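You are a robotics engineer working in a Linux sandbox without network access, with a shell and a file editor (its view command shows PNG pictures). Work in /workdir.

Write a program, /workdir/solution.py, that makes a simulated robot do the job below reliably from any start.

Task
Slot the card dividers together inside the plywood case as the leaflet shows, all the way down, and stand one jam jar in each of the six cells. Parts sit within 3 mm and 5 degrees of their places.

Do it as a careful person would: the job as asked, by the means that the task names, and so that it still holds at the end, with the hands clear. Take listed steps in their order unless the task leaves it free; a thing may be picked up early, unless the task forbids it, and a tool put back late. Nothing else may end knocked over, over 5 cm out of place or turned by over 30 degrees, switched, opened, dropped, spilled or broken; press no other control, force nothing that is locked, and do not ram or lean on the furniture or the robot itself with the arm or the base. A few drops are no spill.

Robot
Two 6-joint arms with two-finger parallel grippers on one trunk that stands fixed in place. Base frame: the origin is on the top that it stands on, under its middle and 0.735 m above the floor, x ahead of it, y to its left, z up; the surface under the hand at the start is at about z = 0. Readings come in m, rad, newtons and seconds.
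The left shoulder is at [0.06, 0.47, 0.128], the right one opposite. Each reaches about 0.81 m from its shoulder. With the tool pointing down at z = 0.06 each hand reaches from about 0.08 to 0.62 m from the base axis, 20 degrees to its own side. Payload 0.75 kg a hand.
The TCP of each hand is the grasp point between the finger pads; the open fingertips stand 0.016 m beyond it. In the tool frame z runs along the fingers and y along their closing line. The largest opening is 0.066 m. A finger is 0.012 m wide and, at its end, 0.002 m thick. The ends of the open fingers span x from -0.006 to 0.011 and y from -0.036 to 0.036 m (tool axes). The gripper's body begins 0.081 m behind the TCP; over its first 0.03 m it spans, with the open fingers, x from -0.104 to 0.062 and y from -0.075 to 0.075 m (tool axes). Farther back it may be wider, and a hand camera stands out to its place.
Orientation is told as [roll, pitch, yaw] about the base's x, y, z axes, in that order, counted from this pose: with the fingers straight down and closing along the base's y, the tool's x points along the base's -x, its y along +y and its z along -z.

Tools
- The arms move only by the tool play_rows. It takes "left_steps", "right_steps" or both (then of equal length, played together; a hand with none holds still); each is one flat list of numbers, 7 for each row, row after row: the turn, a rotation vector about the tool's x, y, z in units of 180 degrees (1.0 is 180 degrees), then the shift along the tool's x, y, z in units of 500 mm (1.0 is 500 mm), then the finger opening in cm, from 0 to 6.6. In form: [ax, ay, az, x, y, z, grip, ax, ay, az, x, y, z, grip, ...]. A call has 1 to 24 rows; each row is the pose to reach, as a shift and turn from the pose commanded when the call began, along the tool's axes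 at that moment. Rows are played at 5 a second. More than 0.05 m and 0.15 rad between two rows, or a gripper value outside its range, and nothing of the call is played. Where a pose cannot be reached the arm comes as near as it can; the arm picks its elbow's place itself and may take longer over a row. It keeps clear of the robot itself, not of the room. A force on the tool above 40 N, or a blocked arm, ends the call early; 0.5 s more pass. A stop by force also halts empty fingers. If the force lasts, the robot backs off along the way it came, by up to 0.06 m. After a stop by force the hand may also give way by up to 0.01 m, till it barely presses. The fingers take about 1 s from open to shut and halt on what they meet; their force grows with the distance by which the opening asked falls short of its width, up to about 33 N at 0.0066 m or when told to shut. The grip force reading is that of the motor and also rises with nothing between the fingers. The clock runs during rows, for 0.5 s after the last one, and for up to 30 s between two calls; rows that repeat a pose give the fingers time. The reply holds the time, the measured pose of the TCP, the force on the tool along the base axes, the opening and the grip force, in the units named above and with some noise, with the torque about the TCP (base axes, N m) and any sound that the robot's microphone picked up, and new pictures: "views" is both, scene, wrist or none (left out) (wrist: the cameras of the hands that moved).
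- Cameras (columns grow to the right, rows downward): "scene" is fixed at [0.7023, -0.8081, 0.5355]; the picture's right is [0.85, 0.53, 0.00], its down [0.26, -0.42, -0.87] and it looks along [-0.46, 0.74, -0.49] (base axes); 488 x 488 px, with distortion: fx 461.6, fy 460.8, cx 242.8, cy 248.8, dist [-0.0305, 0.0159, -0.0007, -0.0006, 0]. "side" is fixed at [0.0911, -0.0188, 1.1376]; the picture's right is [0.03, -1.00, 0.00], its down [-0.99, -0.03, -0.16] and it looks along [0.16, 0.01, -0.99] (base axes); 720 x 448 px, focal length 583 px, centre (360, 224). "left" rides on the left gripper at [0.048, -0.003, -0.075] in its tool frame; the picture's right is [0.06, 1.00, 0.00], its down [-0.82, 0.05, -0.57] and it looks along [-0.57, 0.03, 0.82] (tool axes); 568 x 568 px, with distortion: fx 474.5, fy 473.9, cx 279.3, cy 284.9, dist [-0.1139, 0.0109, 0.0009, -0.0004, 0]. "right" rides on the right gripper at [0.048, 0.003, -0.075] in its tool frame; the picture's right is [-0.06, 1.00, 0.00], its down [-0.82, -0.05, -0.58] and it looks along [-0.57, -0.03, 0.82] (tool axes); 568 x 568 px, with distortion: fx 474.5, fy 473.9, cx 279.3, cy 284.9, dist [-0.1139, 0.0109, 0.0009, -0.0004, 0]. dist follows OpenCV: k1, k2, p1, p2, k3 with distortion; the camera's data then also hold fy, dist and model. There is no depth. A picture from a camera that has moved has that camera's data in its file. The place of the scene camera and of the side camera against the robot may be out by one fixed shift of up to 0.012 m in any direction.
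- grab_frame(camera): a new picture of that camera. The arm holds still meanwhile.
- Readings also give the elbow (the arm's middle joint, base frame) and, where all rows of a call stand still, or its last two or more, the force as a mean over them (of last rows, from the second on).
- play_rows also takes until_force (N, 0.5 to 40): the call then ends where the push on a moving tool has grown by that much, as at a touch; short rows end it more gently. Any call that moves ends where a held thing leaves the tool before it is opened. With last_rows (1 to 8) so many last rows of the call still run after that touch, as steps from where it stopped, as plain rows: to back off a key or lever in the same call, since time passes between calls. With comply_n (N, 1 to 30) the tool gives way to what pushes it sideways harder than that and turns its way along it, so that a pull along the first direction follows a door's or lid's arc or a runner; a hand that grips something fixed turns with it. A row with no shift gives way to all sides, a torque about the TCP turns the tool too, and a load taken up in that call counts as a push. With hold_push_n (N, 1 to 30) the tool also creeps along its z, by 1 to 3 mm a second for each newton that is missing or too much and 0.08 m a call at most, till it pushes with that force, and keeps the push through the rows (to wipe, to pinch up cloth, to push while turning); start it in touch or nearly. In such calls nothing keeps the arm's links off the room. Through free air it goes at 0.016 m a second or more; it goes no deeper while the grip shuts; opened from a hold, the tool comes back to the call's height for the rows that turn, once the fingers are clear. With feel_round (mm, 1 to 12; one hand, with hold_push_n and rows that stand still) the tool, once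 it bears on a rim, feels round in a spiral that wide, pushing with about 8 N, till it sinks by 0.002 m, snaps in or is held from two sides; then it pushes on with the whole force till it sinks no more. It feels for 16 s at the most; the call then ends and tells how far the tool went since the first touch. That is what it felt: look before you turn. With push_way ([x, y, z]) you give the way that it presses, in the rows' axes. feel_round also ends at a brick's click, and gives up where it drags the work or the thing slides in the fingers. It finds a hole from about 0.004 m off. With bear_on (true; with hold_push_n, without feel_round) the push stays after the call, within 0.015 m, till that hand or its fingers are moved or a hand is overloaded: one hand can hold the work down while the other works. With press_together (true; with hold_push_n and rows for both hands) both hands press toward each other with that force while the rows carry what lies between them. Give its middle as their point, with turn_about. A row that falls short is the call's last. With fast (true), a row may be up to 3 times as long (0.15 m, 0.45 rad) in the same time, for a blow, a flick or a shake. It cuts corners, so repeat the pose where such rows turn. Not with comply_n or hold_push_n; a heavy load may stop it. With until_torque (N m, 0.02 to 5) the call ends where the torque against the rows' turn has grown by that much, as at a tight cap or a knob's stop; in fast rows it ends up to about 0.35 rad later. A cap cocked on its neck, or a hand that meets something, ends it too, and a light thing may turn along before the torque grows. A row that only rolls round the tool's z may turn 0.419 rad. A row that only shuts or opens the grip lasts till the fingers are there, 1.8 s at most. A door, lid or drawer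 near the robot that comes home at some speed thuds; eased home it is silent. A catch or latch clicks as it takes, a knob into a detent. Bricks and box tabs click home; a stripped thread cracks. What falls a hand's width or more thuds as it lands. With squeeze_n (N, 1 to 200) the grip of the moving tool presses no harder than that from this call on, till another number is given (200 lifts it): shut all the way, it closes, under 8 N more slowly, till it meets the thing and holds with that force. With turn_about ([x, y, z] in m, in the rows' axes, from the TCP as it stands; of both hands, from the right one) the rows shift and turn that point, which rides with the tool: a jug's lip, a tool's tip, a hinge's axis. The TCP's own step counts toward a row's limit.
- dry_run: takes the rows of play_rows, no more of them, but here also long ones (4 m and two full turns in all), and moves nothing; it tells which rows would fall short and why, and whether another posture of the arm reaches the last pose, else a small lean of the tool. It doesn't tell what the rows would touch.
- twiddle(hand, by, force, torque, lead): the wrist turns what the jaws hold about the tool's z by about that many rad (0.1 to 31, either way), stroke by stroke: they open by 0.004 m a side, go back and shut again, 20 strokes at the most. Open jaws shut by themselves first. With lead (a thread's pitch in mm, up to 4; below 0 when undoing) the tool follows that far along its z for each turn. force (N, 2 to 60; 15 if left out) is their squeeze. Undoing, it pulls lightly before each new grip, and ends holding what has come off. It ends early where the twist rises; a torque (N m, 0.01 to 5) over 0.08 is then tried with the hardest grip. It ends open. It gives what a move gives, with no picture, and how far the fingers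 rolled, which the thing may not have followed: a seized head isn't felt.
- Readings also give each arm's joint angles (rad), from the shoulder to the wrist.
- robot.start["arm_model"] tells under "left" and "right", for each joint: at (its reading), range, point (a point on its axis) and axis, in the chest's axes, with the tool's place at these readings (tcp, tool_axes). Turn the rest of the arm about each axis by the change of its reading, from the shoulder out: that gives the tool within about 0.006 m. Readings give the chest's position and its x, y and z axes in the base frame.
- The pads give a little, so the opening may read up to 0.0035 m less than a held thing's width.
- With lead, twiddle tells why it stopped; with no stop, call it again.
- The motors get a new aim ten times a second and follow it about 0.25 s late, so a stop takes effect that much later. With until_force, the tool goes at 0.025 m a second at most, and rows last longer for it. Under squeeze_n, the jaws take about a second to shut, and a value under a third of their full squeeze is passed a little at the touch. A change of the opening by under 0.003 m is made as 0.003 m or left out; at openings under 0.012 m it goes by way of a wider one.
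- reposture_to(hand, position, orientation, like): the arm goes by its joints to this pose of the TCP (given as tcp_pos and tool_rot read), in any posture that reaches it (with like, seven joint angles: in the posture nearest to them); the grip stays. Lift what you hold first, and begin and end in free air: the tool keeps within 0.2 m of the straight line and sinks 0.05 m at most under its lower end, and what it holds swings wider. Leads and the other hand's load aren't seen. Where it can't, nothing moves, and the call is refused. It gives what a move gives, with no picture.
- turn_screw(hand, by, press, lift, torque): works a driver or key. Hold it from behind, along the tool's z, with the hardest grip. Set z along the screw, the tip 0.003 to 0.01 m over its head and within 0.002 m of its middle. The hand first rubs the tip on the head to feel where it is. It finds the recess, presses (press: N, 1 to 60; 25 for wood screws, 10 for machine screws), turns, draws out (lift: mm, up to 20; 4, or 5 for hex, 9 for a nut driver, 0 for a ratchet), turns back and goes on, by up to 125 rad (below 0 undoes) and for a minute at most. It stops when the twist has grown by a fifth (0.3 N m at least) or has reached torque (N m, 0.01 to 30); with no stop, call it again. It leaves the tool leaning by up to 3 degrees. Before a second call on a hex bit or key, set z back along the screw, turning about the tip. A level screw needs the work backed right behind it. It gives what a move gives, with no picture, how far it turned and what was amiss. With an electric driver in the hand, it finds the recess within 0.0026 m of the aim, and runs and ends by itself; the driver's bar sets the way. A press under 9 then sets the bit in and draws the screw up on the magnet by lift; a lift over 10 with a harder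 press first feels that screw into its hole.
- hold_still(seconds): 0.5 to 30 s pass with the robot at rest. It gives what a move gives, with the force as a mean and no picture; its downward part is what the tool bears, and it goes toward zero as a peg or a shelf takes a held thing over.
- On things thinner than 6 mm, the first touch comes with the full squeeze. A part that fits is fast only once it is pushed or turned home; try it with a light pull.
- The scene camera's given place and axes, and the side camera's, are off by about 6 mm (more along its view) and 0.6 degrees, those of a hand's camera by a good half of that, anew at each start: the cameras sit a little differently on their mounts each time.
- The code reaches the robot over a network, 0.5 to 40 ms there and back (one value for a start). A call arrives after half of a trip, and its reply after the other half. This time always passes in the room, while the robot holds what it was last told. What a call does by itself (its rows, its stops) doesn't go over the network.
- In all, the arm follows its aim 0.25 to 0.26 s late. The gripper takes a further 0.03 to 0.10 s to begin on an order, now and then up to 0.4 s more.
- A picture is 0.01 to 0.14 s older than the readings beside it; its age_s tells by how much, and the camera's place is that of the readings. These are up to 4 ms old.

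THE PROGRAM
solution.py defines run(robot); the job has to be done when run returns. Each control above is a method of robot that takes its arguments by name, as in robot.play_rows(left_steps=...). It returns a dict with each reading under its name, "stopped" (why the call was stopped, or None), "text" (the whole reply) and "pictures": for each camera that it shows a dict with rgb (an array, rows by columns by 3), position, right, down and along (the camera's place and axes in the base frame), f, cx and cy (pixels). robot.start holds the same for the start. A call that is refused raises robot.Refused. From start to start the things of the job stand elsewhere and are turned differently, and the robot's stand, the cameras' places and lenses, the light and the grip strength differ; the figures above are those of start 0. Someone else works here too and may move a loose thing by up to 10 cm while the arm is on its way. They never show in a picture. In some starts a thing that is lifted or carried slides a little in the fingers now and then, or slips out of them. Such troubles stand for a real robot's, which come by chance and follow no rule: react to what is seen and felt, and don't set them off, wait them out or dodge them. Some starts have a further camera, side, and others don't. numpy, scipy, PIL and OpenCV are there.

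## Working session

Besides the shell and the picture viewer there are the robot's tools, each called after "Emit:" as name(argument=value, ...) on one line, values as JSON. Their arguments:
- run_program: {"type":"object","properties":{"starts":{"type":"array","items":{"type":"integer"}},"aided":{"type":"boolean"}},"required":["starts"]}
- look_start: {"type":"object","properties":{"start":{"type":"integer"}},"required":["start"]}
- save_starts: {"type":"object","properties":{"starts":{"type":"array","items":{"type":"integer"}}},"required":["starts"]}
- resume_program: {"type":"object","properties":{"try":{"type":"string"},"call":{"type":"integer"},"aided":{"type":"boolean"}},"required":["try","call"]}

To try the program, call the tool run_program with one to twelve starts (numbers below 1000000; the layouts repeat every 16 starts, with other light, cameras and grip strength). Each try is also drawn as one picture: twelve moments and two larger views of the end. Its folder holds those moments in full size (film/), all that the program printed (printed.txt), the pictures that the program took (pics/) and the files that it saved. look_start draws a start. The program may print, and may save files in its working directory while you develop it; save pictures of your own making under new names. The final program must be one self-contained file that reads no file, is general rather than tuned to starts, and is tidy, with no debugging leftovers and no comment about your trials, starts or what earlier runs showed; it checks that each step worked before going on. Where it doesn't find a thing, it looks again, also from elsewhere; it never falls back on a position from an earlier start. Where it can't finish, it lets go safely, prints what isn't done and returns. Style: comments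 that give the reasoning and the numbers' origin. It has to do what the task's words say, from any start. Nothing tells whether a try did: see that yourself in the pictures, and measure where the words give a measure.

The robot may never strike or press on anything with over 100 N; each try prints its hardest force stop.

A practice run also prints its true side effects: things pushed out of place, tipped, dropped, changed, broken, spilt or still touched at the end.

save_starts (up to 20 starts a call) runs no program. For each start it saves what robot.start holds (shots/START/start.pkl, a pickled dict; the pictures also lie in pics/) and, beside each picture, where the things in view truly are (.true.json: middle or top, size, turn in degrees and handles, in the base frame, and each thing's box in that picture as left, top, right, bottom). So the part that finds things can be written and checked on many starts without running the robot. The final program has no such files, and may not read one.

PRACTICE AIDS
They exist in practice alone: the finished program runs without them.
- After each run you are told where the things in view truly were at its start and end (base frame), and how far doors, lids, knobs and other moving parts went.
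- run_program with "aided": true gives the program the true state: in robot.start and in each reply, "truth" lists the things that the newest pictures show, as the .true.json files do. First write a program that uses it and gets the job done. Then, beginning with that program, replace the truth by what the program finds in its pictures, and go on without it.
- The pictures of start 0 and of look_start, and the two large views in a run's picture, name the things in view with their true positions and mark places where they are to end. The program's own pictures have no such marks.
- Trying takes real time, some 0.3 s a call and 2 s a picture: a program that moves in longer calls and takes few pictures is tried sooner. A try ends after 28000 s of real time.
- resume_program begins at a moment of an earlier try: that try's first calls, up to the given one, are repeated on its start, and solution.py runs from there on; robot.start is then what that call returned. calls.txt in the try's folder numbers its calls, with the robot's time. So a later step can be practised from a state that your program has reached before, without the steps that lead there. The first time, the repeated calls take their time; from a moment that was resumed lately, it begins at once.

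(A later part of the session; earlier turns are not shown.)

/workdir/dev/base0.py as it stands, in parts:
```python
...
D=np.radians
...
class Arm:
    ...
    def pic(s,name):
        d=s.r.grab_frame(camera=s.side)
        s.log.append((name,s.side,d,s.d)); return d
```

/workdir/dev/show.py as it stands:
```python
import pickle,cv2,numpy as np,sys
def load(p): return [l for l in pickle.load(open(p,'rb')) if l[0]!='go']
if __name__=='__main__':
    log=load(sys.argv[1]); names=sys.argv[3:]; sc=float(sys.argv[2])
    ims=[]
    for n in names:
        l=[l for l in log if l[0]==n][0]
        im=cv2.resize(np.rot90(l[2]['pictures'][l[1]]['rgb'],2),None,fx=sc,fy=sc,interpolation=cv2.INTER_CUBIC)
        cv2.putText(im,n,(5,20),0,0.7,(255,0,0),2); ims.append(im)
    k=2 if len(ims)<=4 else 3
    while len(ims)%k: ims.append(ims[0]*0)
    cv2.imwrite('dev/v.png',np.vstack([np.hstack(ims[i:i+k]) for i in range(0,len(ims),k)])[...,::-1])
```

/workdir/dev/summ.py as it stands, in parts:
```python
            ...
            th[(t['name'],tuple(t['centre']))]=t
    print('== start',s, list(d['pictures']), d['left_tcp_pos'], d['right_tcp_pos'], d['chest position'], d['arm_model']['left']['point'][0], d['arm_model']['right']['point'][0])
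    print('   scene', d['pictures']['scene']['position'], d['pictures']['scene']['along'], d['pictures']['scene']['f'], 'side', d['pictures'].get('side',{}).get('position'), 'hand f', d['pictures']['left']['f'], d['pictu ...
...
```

```bash
cd /workdir; cat > dev/vis0.py <<'E'
import numpy as np, cv2, pickle
from scipy.spatial.transform import Rotation as Rot
def pose(R,p):
    T=np.eye(4); T[:3,:3]=R; T[:3,3]=p; return T
def inv(T): return pose(T[:3,:3].T,-T[:3,:3].T@T[:3,3])
def rot(v): return cv2.Rodrigues(np.asarray(v,float))[0]
def rv(R): return Rot.from_matrix(R).as_rotvec()
def ap(T,P): return P@T[:3,:3].T+T[:3,3]
def flat(x,y,yaw,z=0): return pose(rot([0,0,yaw]),[x,y,z])
def tw(v): return pose(rot(v[3:]),v[:3])
class Cam:
    def __init__(s,pic):
        s.rgb=pic['rgb']; s.f=np.array([pic['f'],pic.get('fy',pic['f'])]); s.c=np.array([pic['cx'],pic['cy']]); s.k=np.array(pic.get('dist',np.zeros(5)),float)
        u,_,v=np.linalg.svd(np.c_[pic['right'],pic['down'],pic['along']]); s.T=pose(u@v,pic['position']); s.h,s.w=s.rgb.shape[:2]
        s.img=cv2.GaussianBlur(s.rgb.astype(np.float32),(0,0),0.8)
    def px(s,P):
        x=P[...,0]/P[...,2]; y=P[...,1]/P[...,2]; r=np.minimum(x*x+y*y,2.); k=s.k; g=1+r*(k[0]+r*k[1])
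        return np.stack([x*g+2*k[2]*x*y+k[3]*(r+2*x*x),y*g+k[2]*(r+2*y*y)+2*k[3]*x*y],-1)*s.f+s.c
    def rays(s,uv):
        t=(uv-s.c)/s.f; P=np.concatenate([t,np.ones(t.shape[:-1]+(1,))],-1)
        for _ in range(8): P[...,:2]+=t-(s.px(P)-s.c)/s.f
        return P
    def at(s,img,uv):
        m=uv.astype(np.float32); return cv2.remap(img,m[...,0],m[...,1],cv2.INTER_LINEAR,borderMode=cv2.BORDER_REPLICATE)
class Shape:
    def __init__(s): s.N=[];s.d=[];s.col=[];s.E=[]
    def prism(s,poly,axis,lo,hi,col):
        poly=np.array(poly,float); o=[i for i in range(3) if i!=axis]
        V=np.zeros((2,len(poly),3)); V[:,:,o]=poly; V[0,:,axis]=lo; V[1,:,axis]=hi; c=V.mean((0,1)); e=np.eye(3)[axis]
        N=[e,-e]; d=[max(lo,hi),-min(lo,hi)]
        for i in range(len(poly)):
            j=(i+1)%len(poly); n=np.cross(V[0,j]-V[0,i],e); n/=np.linalg.norm(n); n*=np.sign(n@(V[0,i]-c))
            N.append(n); d.append(n@V[0,i]); s.E+=[(V[0,i],V[0,j]),(V[1,i],V[1,j]),(V[0,i],V[1,i])]
        while len(N)<8: N.append(N[0]); d.append(d[0])
        s.N.append(N); s.d.append(d); s.col.append(col)
    def box(s,x,y,z,col): s.prism([(x[0],y[0]),(x[1],y[0]),(x[1],y[1]),(x[0],y[1])],2,z[0],z[1],col)
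    def done(s):
        s.N=np.array(s.N); s.d=np.array(s.d); s.col=np.array(s.col,float); s.E=np.array(s.E); return s
    def hit(s,o,dirs):
        den=(dirs@s.N.reshape(-1,3).T).reshape(len(dirs),-1,8); den[np.abs(den)<1e-12]=1e-12
        t=(s.d-s.N@o)/den; tin=np.where(den<0,t,-np.inf); face=tin.argmax(2); tin=tin.max(2)
        tin[(tin>np.where(den>0,t,np.inf).min(2))|(tin<0)]=np.inf
        k=tin.argmin(1); i=np.arange(len(dirs))
        return tin[i,k],s.N[k,face[i,k]],s.col[k]
WOOD=(215,168,112); RIB=(105,68,40); BROWN=(165,120,78); WHITE=(205,195,180); RACK=(90,58,42); TABLE=(90,105,128)
CASE=dict(L=.124,W=.093,H=.099,t=.008,tw=.008,fl=.008,pitch=.064,slot=.002,rib=.007,tip=.0058,rd=.008,top=.080,sh=.070)
def make_case(L,W,H,t,tw,fl,pitch,slot,rib,tip,rd,top,sh):
    s=Shape(); s.box((-L,L),(-W,W),(0,fl),WOOD)
    for g in (-1,1):
        s.box((-L,L),(g*(W-tw),g*W),(0,H),WOOD); s.box((g*(L-t),g*L),(-W+tw,W-tw),(0,H),WOOD)
        for y in (-pitch,0,pitch):
            for h in (-1,1):
                s.prism([(y+h*slot,fl),(y+h*rib,fl),(y+h*rib,top),(y+h*tip,top),(y+h*slot,sh)],0,g*(L-t-rd),g*(L-t),RIB)
    return s.done()
CARD=dict(H=.066,t=.0015,pitch=.064,slot=.002,mouth=.005,md=.007,depth=.033,cx=.003,cz=.003,bx=.003,bz=.003)
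def make_card(L,n,col,up,H,t,pitch,slot,mouth,md,depth,cx,cz,bx,bz):
    s=Shape(); xs=[(i-(n-1)/2)*pitch for i in range(n)]
    f=(lambda P:P) if up else (lambda P:[(x,H-z) for x,z in P])
    s.prism(f([(-L+bx,0),(L-bx,0),(L,bz),(L,H-depth),(-L,H-depth),(-L,bz)]),1,-t,t,col)
    for i in range(n+1):
        a=[(-L,H-depth),(-L,H-cz),(-L+cx,H)] if i==0 else [(xs[i-1]+slot,H-depth),(xs[i-1]+slot,H-md),(xs[i-1]+mouth,H)]
        b=[(L-cx,H),(L,H-cz),(L,H-depth)] if i==n else [(xs[i]-mouth,H),(xs[i]-slot,H-md),(xs[i]-slot,H-depth)]
        s.prism(f(a+b),1,-t,t,col)
    return s.done()
def cast(objs,o,dirs):
    with np.errstate(divide='ignore'): t=np.where(dirs[:,2]<0,-o[2]/dirs[:,2],9.)
    col=np.tile(np.array(TABLE,float),(len(dirs),1))
    for sh,T in objs:
        R=T[:3,:3]; tt,n,c=sh.hit((o-T[:3,3])@R,dirs@R); m=tt<t
        t[m]=tt[m]; col[m]=c[m]*(0.62+0.38*np.maximum(n[m]@R[2],-.3))[:,None]
    return t,col
def finger_mask(cam):
    im=cam.img; m=((im.max(2)<75)&(np.ptp(im,axis=2)<14)).astype(np.uint8)
    m=cv2.morphologyEx(m,cv2.MORPH_OPEN,np.ones((9,9),np.uint8))
    return cv2.dilate(m,np.ones((11,11),np.uint8))
def samples(cam,T,objs,k,mask,step=7):
    sh,To=objs[k]; M=inv(T)@To; A=ap(M,sh.E[:,0]); B=ap(M,sh.E[:,1])
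    z=np.maximum((A[:,2]+B[:,2])/2,0.08); n=np.clip((np.linalg.norm(A-B,axis=1)*cam.f[0]/z/step).astype(int),1,80)
    e=np.repeat(np.arange(len(n)),n); fr=(np.concatenate([np.arange(i) for i in n])+.5)/n[e]
    P=A[e]+(B-A)[e]*fr[:,None]; ok=(P[:,2]>0.03)&(np.hypot(P[:,0],P[:,1])<P[:,2]); e,fr,P=e[ok],fr[ok],P[ok]
    uv=cam.px(P); tg=cam.px(P+(B-A)[e]*1e-3)-uv; ln=np.linalg.norm(tg,axis=1)*1e3; tg/=ln[:,None]*1e-3+1e-12
    ok=(uv>5).all(1)&(uv<[cam.w-6,cam.h-6]).all(1)&(np.minimum(fr,1-fr)*ln>2.0)
    ok[ok]=mask[uv[ok,1].astype(int),uv[ok,0].astype(int)]==0
    e,fr,P,uv,tg=e[ok],fr[ok],P[ok],uv[ok],tg[ok]
    if not len(e): return None
    t,_=cast(objs,T[:3,3],P@T[:3,:3].T); ok=(1-t)*P[:,2]<0.0004
    e,fr,P,uv,tg=e[ok],fr[ok],P[ok],uv[ok],tg[ok]
    if not len(e): return None
    nr=np.c_[-tg[:,1],tg[:,0]]
    c=[np.log(cast(objs,T[:3,3],cam.rays(uv+g*1.5*nr)@T[:3,:3].T)[1]) for g in (1,-1)]
    d=c[0]-c[1]; m=np.linalg.norm(d,axis=1); ok=m>0.35
    return dict(e=e[ok],fr=fr[ok],X=ap(inv(M),P[ok]),uv=uv[ok],n=nr[ok],d=d[ok]/m[ok,None])
def profile(cam,S,rng):
    off=np.arange(-rng-1.5,rng+1.6,0.5); n=S['n']; tg=np.c_[n[:,1],-n[:,0]]
    g=S['uv'][:,None]+off[None,:,None]*n[:,None]
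    v=sum(cam.at(cam.img,g+j*tg[:,None]) for j in (-1.5,0,1.5))/3
    dv=(v[:,4:]-v[:,:-4]); base=cv2.blur(v,(9,1))[:,2:-2]+12
    return off[2:-2],((dv/base)*S['d'][:,None]).sum(2),((dv/base[:,base.shape[1]//2][:,None])*S['d'][:,None]).sum(2)
def match(cam,S,rng):
    off,r,raw=profile(cam,S,rng)
    pk=(raw[:,1:-1]>=raw[:,:-2])&(raw[:,1:-1]>raw[:,2:])&(r[:,1:-1]>0.07)
    sc=np.where(pk,np.sqrt(np.abs(r[:,1:-1]))*np.exp(-0.7*(off[1:-1]/rng)**2),0); j=sc.argmax(1)+1; i=np.arange(len(j))
    a,b,c=raw[i,j-1],raw[i,j],raw[i,j+1]
    o=off[j]+0.25*(a-c)/np.minimum(a-2*b+c,-1e-9)
    ok=sc.max(1)>0
    return S['uv']+np.where(ok,o,0)[:,None]*S['n'],ok
def jac(cam,P,n):
    J=np.stack([((cam.px(P+1e-6*e)-cam.px(P))*n).sum(1)*1e6 for e in np.eye(3)],1)
    return np.c_[J,np.cross(P,J)]
def coarse(cam,T,objs,mask,span=60,rolls=(-.09,-.06,-.03,0,.03,.06,.09),zs=(-.012,0,.012),ks=None):
    Ss=[(k,samples(cam,T,objs,k,mask*0,step=12)) for k in (ks or range(len(objs)))]
    X=np.concatenate([ap(objs[k][1],S['X']) for k,S in Ss if S]); n=np.concatenate([S['n'] for k,S in Ss if S]); d=np.concatenate([S['d'] for k,S in Ss if S])
    lg=cv2.GaussianBlur(np.log(cam.img+12),(0,0),2.5); G=np.concatenate([cv2.Sobel(lg,cv2.CV_32F,1,0),cv2.Sobel(lg,cv2.CV_32F,0,1)],2)/8*(mask==0)[...,None]
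    W=np.concatenate([d*n[:,:1],d*n[:,1:]],1).astype(np.float32)
    a=np.arange(-span,span+1,5)/cam.f[0]; Rs=Rot.from_rotvec(np.array([(x,y,0) for x in a for y in a])).as_matrix()
    best=(-1e9,None)
    for ro in rolls:
        for dz in zs:
            T1=T@pose(rot([0,0,ro]),[0,0,dz]); uv=np.rint(cam.px(ap(inv(T1),X)@Rs)).astype(int)
            ok=(uv>=0).all(2)&(uv<[cam.w,cam.h]).all(2); uv*=ok[...,None]
            sc=(np.clip((G[uv[...,1],uv[...,0]]*W).sum(2),-.03,.05)*ok).sum(1); i=sc.argmax()
            if sc[i]>best[0]: best=(sc[i],T1@pose(Rs[i],[0,0,0]))
    return best[1]
def refine(cam,T,objs,mask,rngs=(9,6,4,2.5,2.5),ks=None):
    for rng in rngs:
        obs=[]
        for k in (ks or range(len(objs))):
            S=samples(cam,T,objs,k,mask)
            if S is None or not len(S['e']): continue
            S['q'],S['ok']=match(cam,S,rng); S['k']=k; obs.append(S)
        X=np.concatenate([ap(objs[S['k']][1],S['X']) for S in obs]); n,q,ok=[np.concatenate([S[a] for S in obs]) for a in ('n','q','ok')]
        for it in range(4):
            P=ap(inv(T),X); r=((q-cam.px(P))*n).sum(1); J=jac(cam,P,n); w=ok/(1+(r/(rng/3.5))**2)
            H=J.T@(J*w[:,None])+np.diag([1e4]*3+[1e3]*3); T=T@inv(tw(np.linalg.solve(H,J.T@(w*r))))
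    return T,obs,dict(n=len(r),good=np.mean(ok&(np.abs(r)<1.2)),rms=np.sqrt((w*r*r).sum()/w.sum()),H=H)
def draw(cam,T,objs,obs,sc=2):
    im=cv2.resize(cam.rgb,None,fx=sc,fy=sc,interpolation=cv2.INTER_CUBIC)
    for S in obs:
        uv=cam.px(ap(inv(T)@objs[S['k']][1],S['X'])); r=((S['q']-uv)*S['n']).sum(1)
        for u,o,e in zip(uv,S['ok'],r):
            cv2.circle(im,tuple(np.rint(((u+.5)*sc-.5)*8).astype(int).tolist()),10,(0,255,0) if o and abs(e)<1.2 else (255,255,0) if o else (255,0,0),-1,cv2.LINE_AA,3)
    return np.ascontiguousarray(np.rot90(im,2))
E
cat > dev/t1.py <<'E'
import sys,time; sys.path.insert(0,'dev')
from vis0 import *
from show import load
log=load('runs/003_start3/log.pkl'); objs=[(make_case(**CASE),flat(.232,.098,np.radians(12)))]
ims=[]
for l in log[:8]:
    cam=Cam(l[2]['pictures']['left']); m=finger_mask(cam); t=time.time()
    T=coarse(cam,cam.T,objs,m); t1=time.time(); T,obs,st=refine(cam,T,objs,m)
    print(l[0],st['n'],round(st['good'],2),round(st['rms'],2),np.round((T-cam.T)[:3,3]*1000,1),np.round(np.degrees(rv(T[:3,:3]@cam.T[:3,:3].T)),2),t1-t,time.time()-t1)
    ims.append(draw(cam,T,objs,obs,1.5))
cv2.imwrite('dev/v.png',np.vstack([np.hstack(ims[0:2]),np.hstack([ims[3],ims[7]])])[...,::-1])
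E
python3 dev/t1.py
```

```text
case_top 489 0.48 0.66 [ 9.  14.5 13.7] [-1.34  3.56  0.49] 0.5080075263977051 0.0585017204284668
case_top2 845 0.45 0.79 [ 0.6  6.5 12. ] [0.17 2.78 0.87] 0.7493391036987305 0.08245706558227539
case_al 422 0.49 0.75 [-15.5   7.9   8. ] [-0.46 -0.49 -0.36] 0.5717360973358154 0.049619436264038086
case_al2 323 0.53 0.53 [13.3  8.6  8.2] [-0.28  5.73  2.03] 0.4078230857849121 0.04198789596557617
case_al3 316 0.53 0.66 [ 7.5  9.8 15.9] [-1.    6.79  1.62] 0.46814823150634766 0.042562246322631836
case_al4 265 0.55 0.62 [ 7.   1.5 15.1] [0.4  3.51 1.42] 0.3867366313934326 0.038378000259399414
case_al5 211 0.57 0.47 [5.1 6.9 3.4] [-0.67  2.16  0.92] 0.3600451946258545 0.03478741645812988
case_al6 398 0.56 0.53 [ 4.4  6.3 18.3] [-0.58  7.4   3.11] 0.45491933822631836 0.04411005973815918
```

View /workdir/dev/v.png

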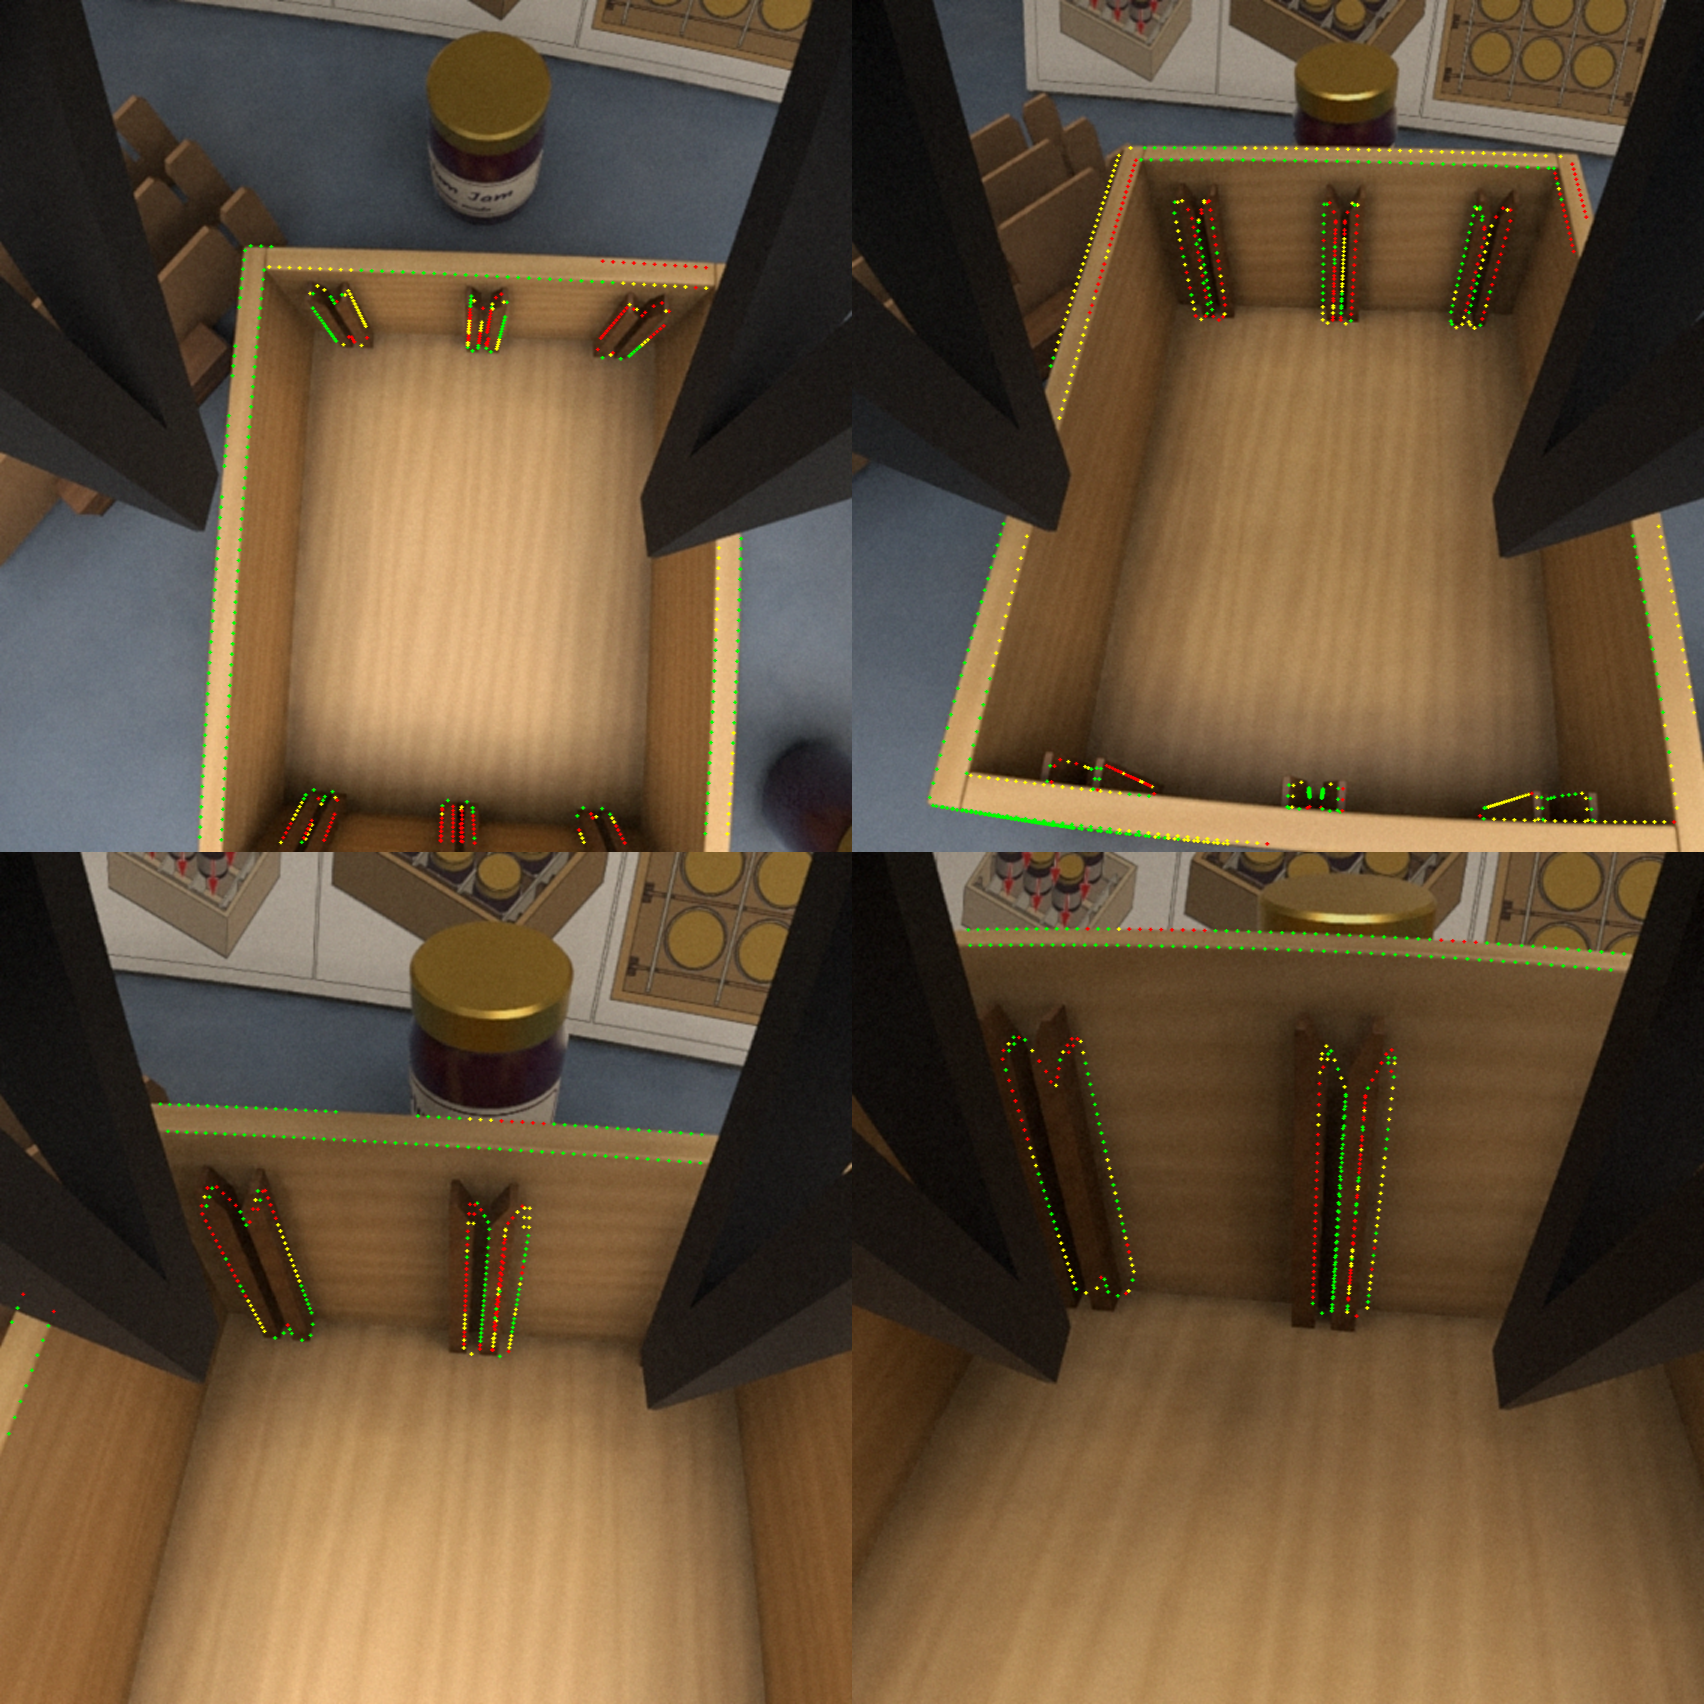

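```bash
cd /workdir; python3 - <<'E'
s=open('dev/vis0.py').read()
s=s.replace("0.62+0.38*","0.58+0.42*").replace("ok=m>0.35","ok=m>0.3")
s=s.replace("""            for h in (-1,1):
""","""            s.box((g*(L-t-1e-4),g*(L-t)),(y-slot,y+slot),(fl,sh),(50,32,20))
            for h in (-1,1):
""")
s=s.replace("RIB=(105,68,40)","RIB=(125,80,48)")
s=s.replace("slot=.002,rib=.007,tip=.0058,rd=.008,top=.080,sh=.070","slot=.0023,rib=.008,tip=.0065,rd=.008,top=.083,sh=.073")
s+='''
def shape_step(items,make,par,free):
    """items: (cam,T,To,S)"""
    E0=make(**par).E; dE=[(make(**{**par,k:par[k]+1e-5}).E-E0)/1e-5 for k in free]
    Hs=np.eye(len(free))*1e5; bs=np.zeros(len(free))
    for cam,T,To,S in items:
        M=inv(T)@To; P=ap(M,S['X']); r=((S['q']-cam.px(P))*S['n']).sum(1); J=jac(cam,P,S['n']); w=S['ok']/(1+(r/1.)**2)
        Js=np.stack([((D[S['e'],0]+(D[S['e'],1]-D[S['e'],0])*S['fr'][:,None])@M[:3,:3].T*J[:,:3]).sum(1) for D in dE],1)
        A=J.T@(J*w[:,None])+np.eye(6); B=J.T@(Js*w[:,None]); K=np.linalg.solve(A,B).T
        Hs+=Js.T@(Js*w[:,None])-K@B; bs+=Js.T@(w*r)-K@(J.T@(w*r))
    d=np.linalg.solve(Hs,bs)
    return {**par,**{k:par[k]+x for k,x in zip(free,d)}}
'''
open('dev/vis0.py','w').write(s)
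E
cat > dev/t2.py <<'E'
import sys,time; sys.path.insert(0,'dev')
from vis0 import *
par=dict(CASE); views=[]
for run in ('004_start9','004_start6','004_start27'):
    log=pickle.load(open(f'runs/{run}/log.pkl','rb')); t=log[0][1]; To=flat(*t['centre'][:2],np.radians(t['yaw']))
    objs=[(make_case(**par),To)]
    for l in [l for l in log[1:] if l[0]!='go']:
        cam=Cam(l[2]['pictures'][l[1]]); m=finger_mask(cam)
        T=coarse(cam,cam.T,objs,m,zs=(0,),span=70); T,obs,st=refine(cam,T,objs,m)
        cam.img=cam.img.astype(np.float16)
        views.append(dict(run=run,name=l[0],side=l[1],cam=cam,m=m,T=T,To=To,st=st,d={k:v for k,v in l[3].items() if k not in('pictures','truth')}))
    print(run,np.round([v['st']['good'] for v in views if v['run']==run],2))
for it in range(5):
    sh=make_case(**par); items=[]
    for v in views:
        if it<4 and v['st']['good']<0.45: continue
        v['cam'].img=v['cam'].img.astype(np.float32)
        v['T'],obs,v['st']=refine(v['cam'],v['T'],[(sh,v['To'])],v['m'],rngs=(5,4) if it<2 else (4,2.5)); items.append((v['cam'],v['T'],v['To'],obs[0]))
        v['cam'].img=v['cam'].img.astype(np.float16)
    par=shape_step(items,make_case,par,[k for k in par if k!='L'])
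    print({k:round(float(x)*1000,2) for k,x in par.items()},np.mean([v['st']['good'] for v in views]),np.median([v['st']['rms'] for v in views]))
pickle.dump([{k:(x.T if k=='cam' else x) for k,x in v.items() if k!='m'} for v in views],open('dev/views.pkl','wb'))
ims=[draw(c,T,[(sh,To)],[S],1.5) for c,T,To,S in [items[i] for i in (0,40,100,200)]]
cv2.imwrite('dev/v.png',np.vstack([np.hstack(ims[0:2]),np.hstack(ims[2:])])[...,::-1])
E
time python3 dev/t2.py
```

```text
004_start9 [0.61 0.66 0.56 0.7  0.7  0.59 0.51 0.56 0.59 0.83 0.84 0.85 0.7  0.68
 0.68 0.34 0.41 0.61 0.48 0.55 0.55 0.4  0.28 0.39 0.63 0.61 0.61 0.39
 0.58 0.58 0.72 0.71 0.68 0.76 0.83 0.78 0.52 0.53 0.59 0.47 0.44 0.37
 0.84 0.8  0.86 0.57 0.6  0.61 0.69 0.77 0.8  0.39 0.47 0.35 0.78 0.77
 0.73 0.69 0.63 0.63 0.64 0.47 0.34 0.62 0.57 0.64 0.72 0.72 0.74 0.69
 0.64 0.73]
004_start6 [0.77 0.77 0.76 0.4  0.36 0.41 0.57 0.55 0.6  0.67 0.67 0.74 0.78 0.82
 0.77 0.71 0.71 0.76 0.69 0.67 0.66 0.63 0.65 0.64 0.66 0.63 0.64 0.55
 0.58 0.52 0.57 0.65 0.62 0.84 0.84 0.71 0.76 0.76 0.76 0.69 0.8  0.81
 0.76 0.65 0.61 0.61 0.65 0.66 0.47 0.54 0.45 0.73 0.65 0.52 0.6  0.47
 0.56 0.54 0.56 0.49 0.79 0.82 0.76 0.43 0.55 0.47 0.66 0.82 0.75 0.5
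 0.51 0.53]
004_start27 [0.64 0.65 0.63 0.45 0.44 0.47 0.78 0.71 0.69 0.84 0.79 0.82 0.73 0.7
 0.71 0.75 0.73 0.8  0.57 0.57 0.59 0.68 0.63 0.6  0.6  0.57 0.57 0.49
 0.48 0.44 0.78 0.8  0.81 0.63 0.63 0.63 0.22 0.28 0.44 0.76 0.76 0.75
 0.7  0.71 0.75 0.61 0.57 0.57 0.7  0.69 0.71 0.48 0.36 0.36 0.71 0.63
 0.77 0.43 0.47 0.53 0.73 0.81 0.71 0.51 0.52 0.35 0.79 0.55 0.75 0.7
 0.32 0.7 ]
{'L': 124.0, 'W': 92.98, 'H': 99.97, 't': 8.55, 'tw': 8.62, 'fl': 9.4, 'pitch': 63.52, 'slot': 2.35, 'rib': 8.12, 'tip': 6.39, 'rd': 7.63, 'top': 84.5, 'sh': 74.33} 0.6345621841194607 0.7457266699751508
{'L': 124.0, 'W': 93.0, 'H': 100.39, 't': 8.71, 'tw': 8.76, 'fl': 10.09, 'pitch': 63.18, 'slot': 2.42, 'rib': 8.19, 'tip': 6.33, 'rd': 7.54, 'top': 85.48, 'sh': 75.04} 0.681701348788929 0.6465997908918747
{'L': 124.0, 'W': 93.01, 'H': 100.56, 't': 8.76, 'tw': 8.79, 'fl': 10.47, 'pitch': 62.95, 'slot': 2.45, 'rib': 8.21, 'tip': 6.27, 'rd': 7.6, 'top': 86.0, 'sh': 75.47} 0.6909801589183391 0.4555493948556674
{'L': 124.0, 'W': 93.02, 'H': 100.61, 't': 8.77, 'tw': 8.8, 'fl': 10.66, 'pitch': 62.74, 'slot': 2.45, 'rib': 8.2, 'tip': 6.26, 'rd': 7.67, 'top': 86.39, 'sh': 75.82} 0.6969382924853578 0.4419267716445132
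{'L': 124.0, 'W': 93.04, 'H': 100.6, 't': 8.77, 'tw': 8.8, 'fl': 10.75, 'pitch': 62.59, 'slot': 2.42, 'rib': 8.16, 'tip': 6.26, 'rd': 7.74, 'top': 86.73, 'sh': 76.1} 0.7102262884336548 0.42635937062524093
real	2m31.715s
user	3m51.721s
sys	0m8.253s
```

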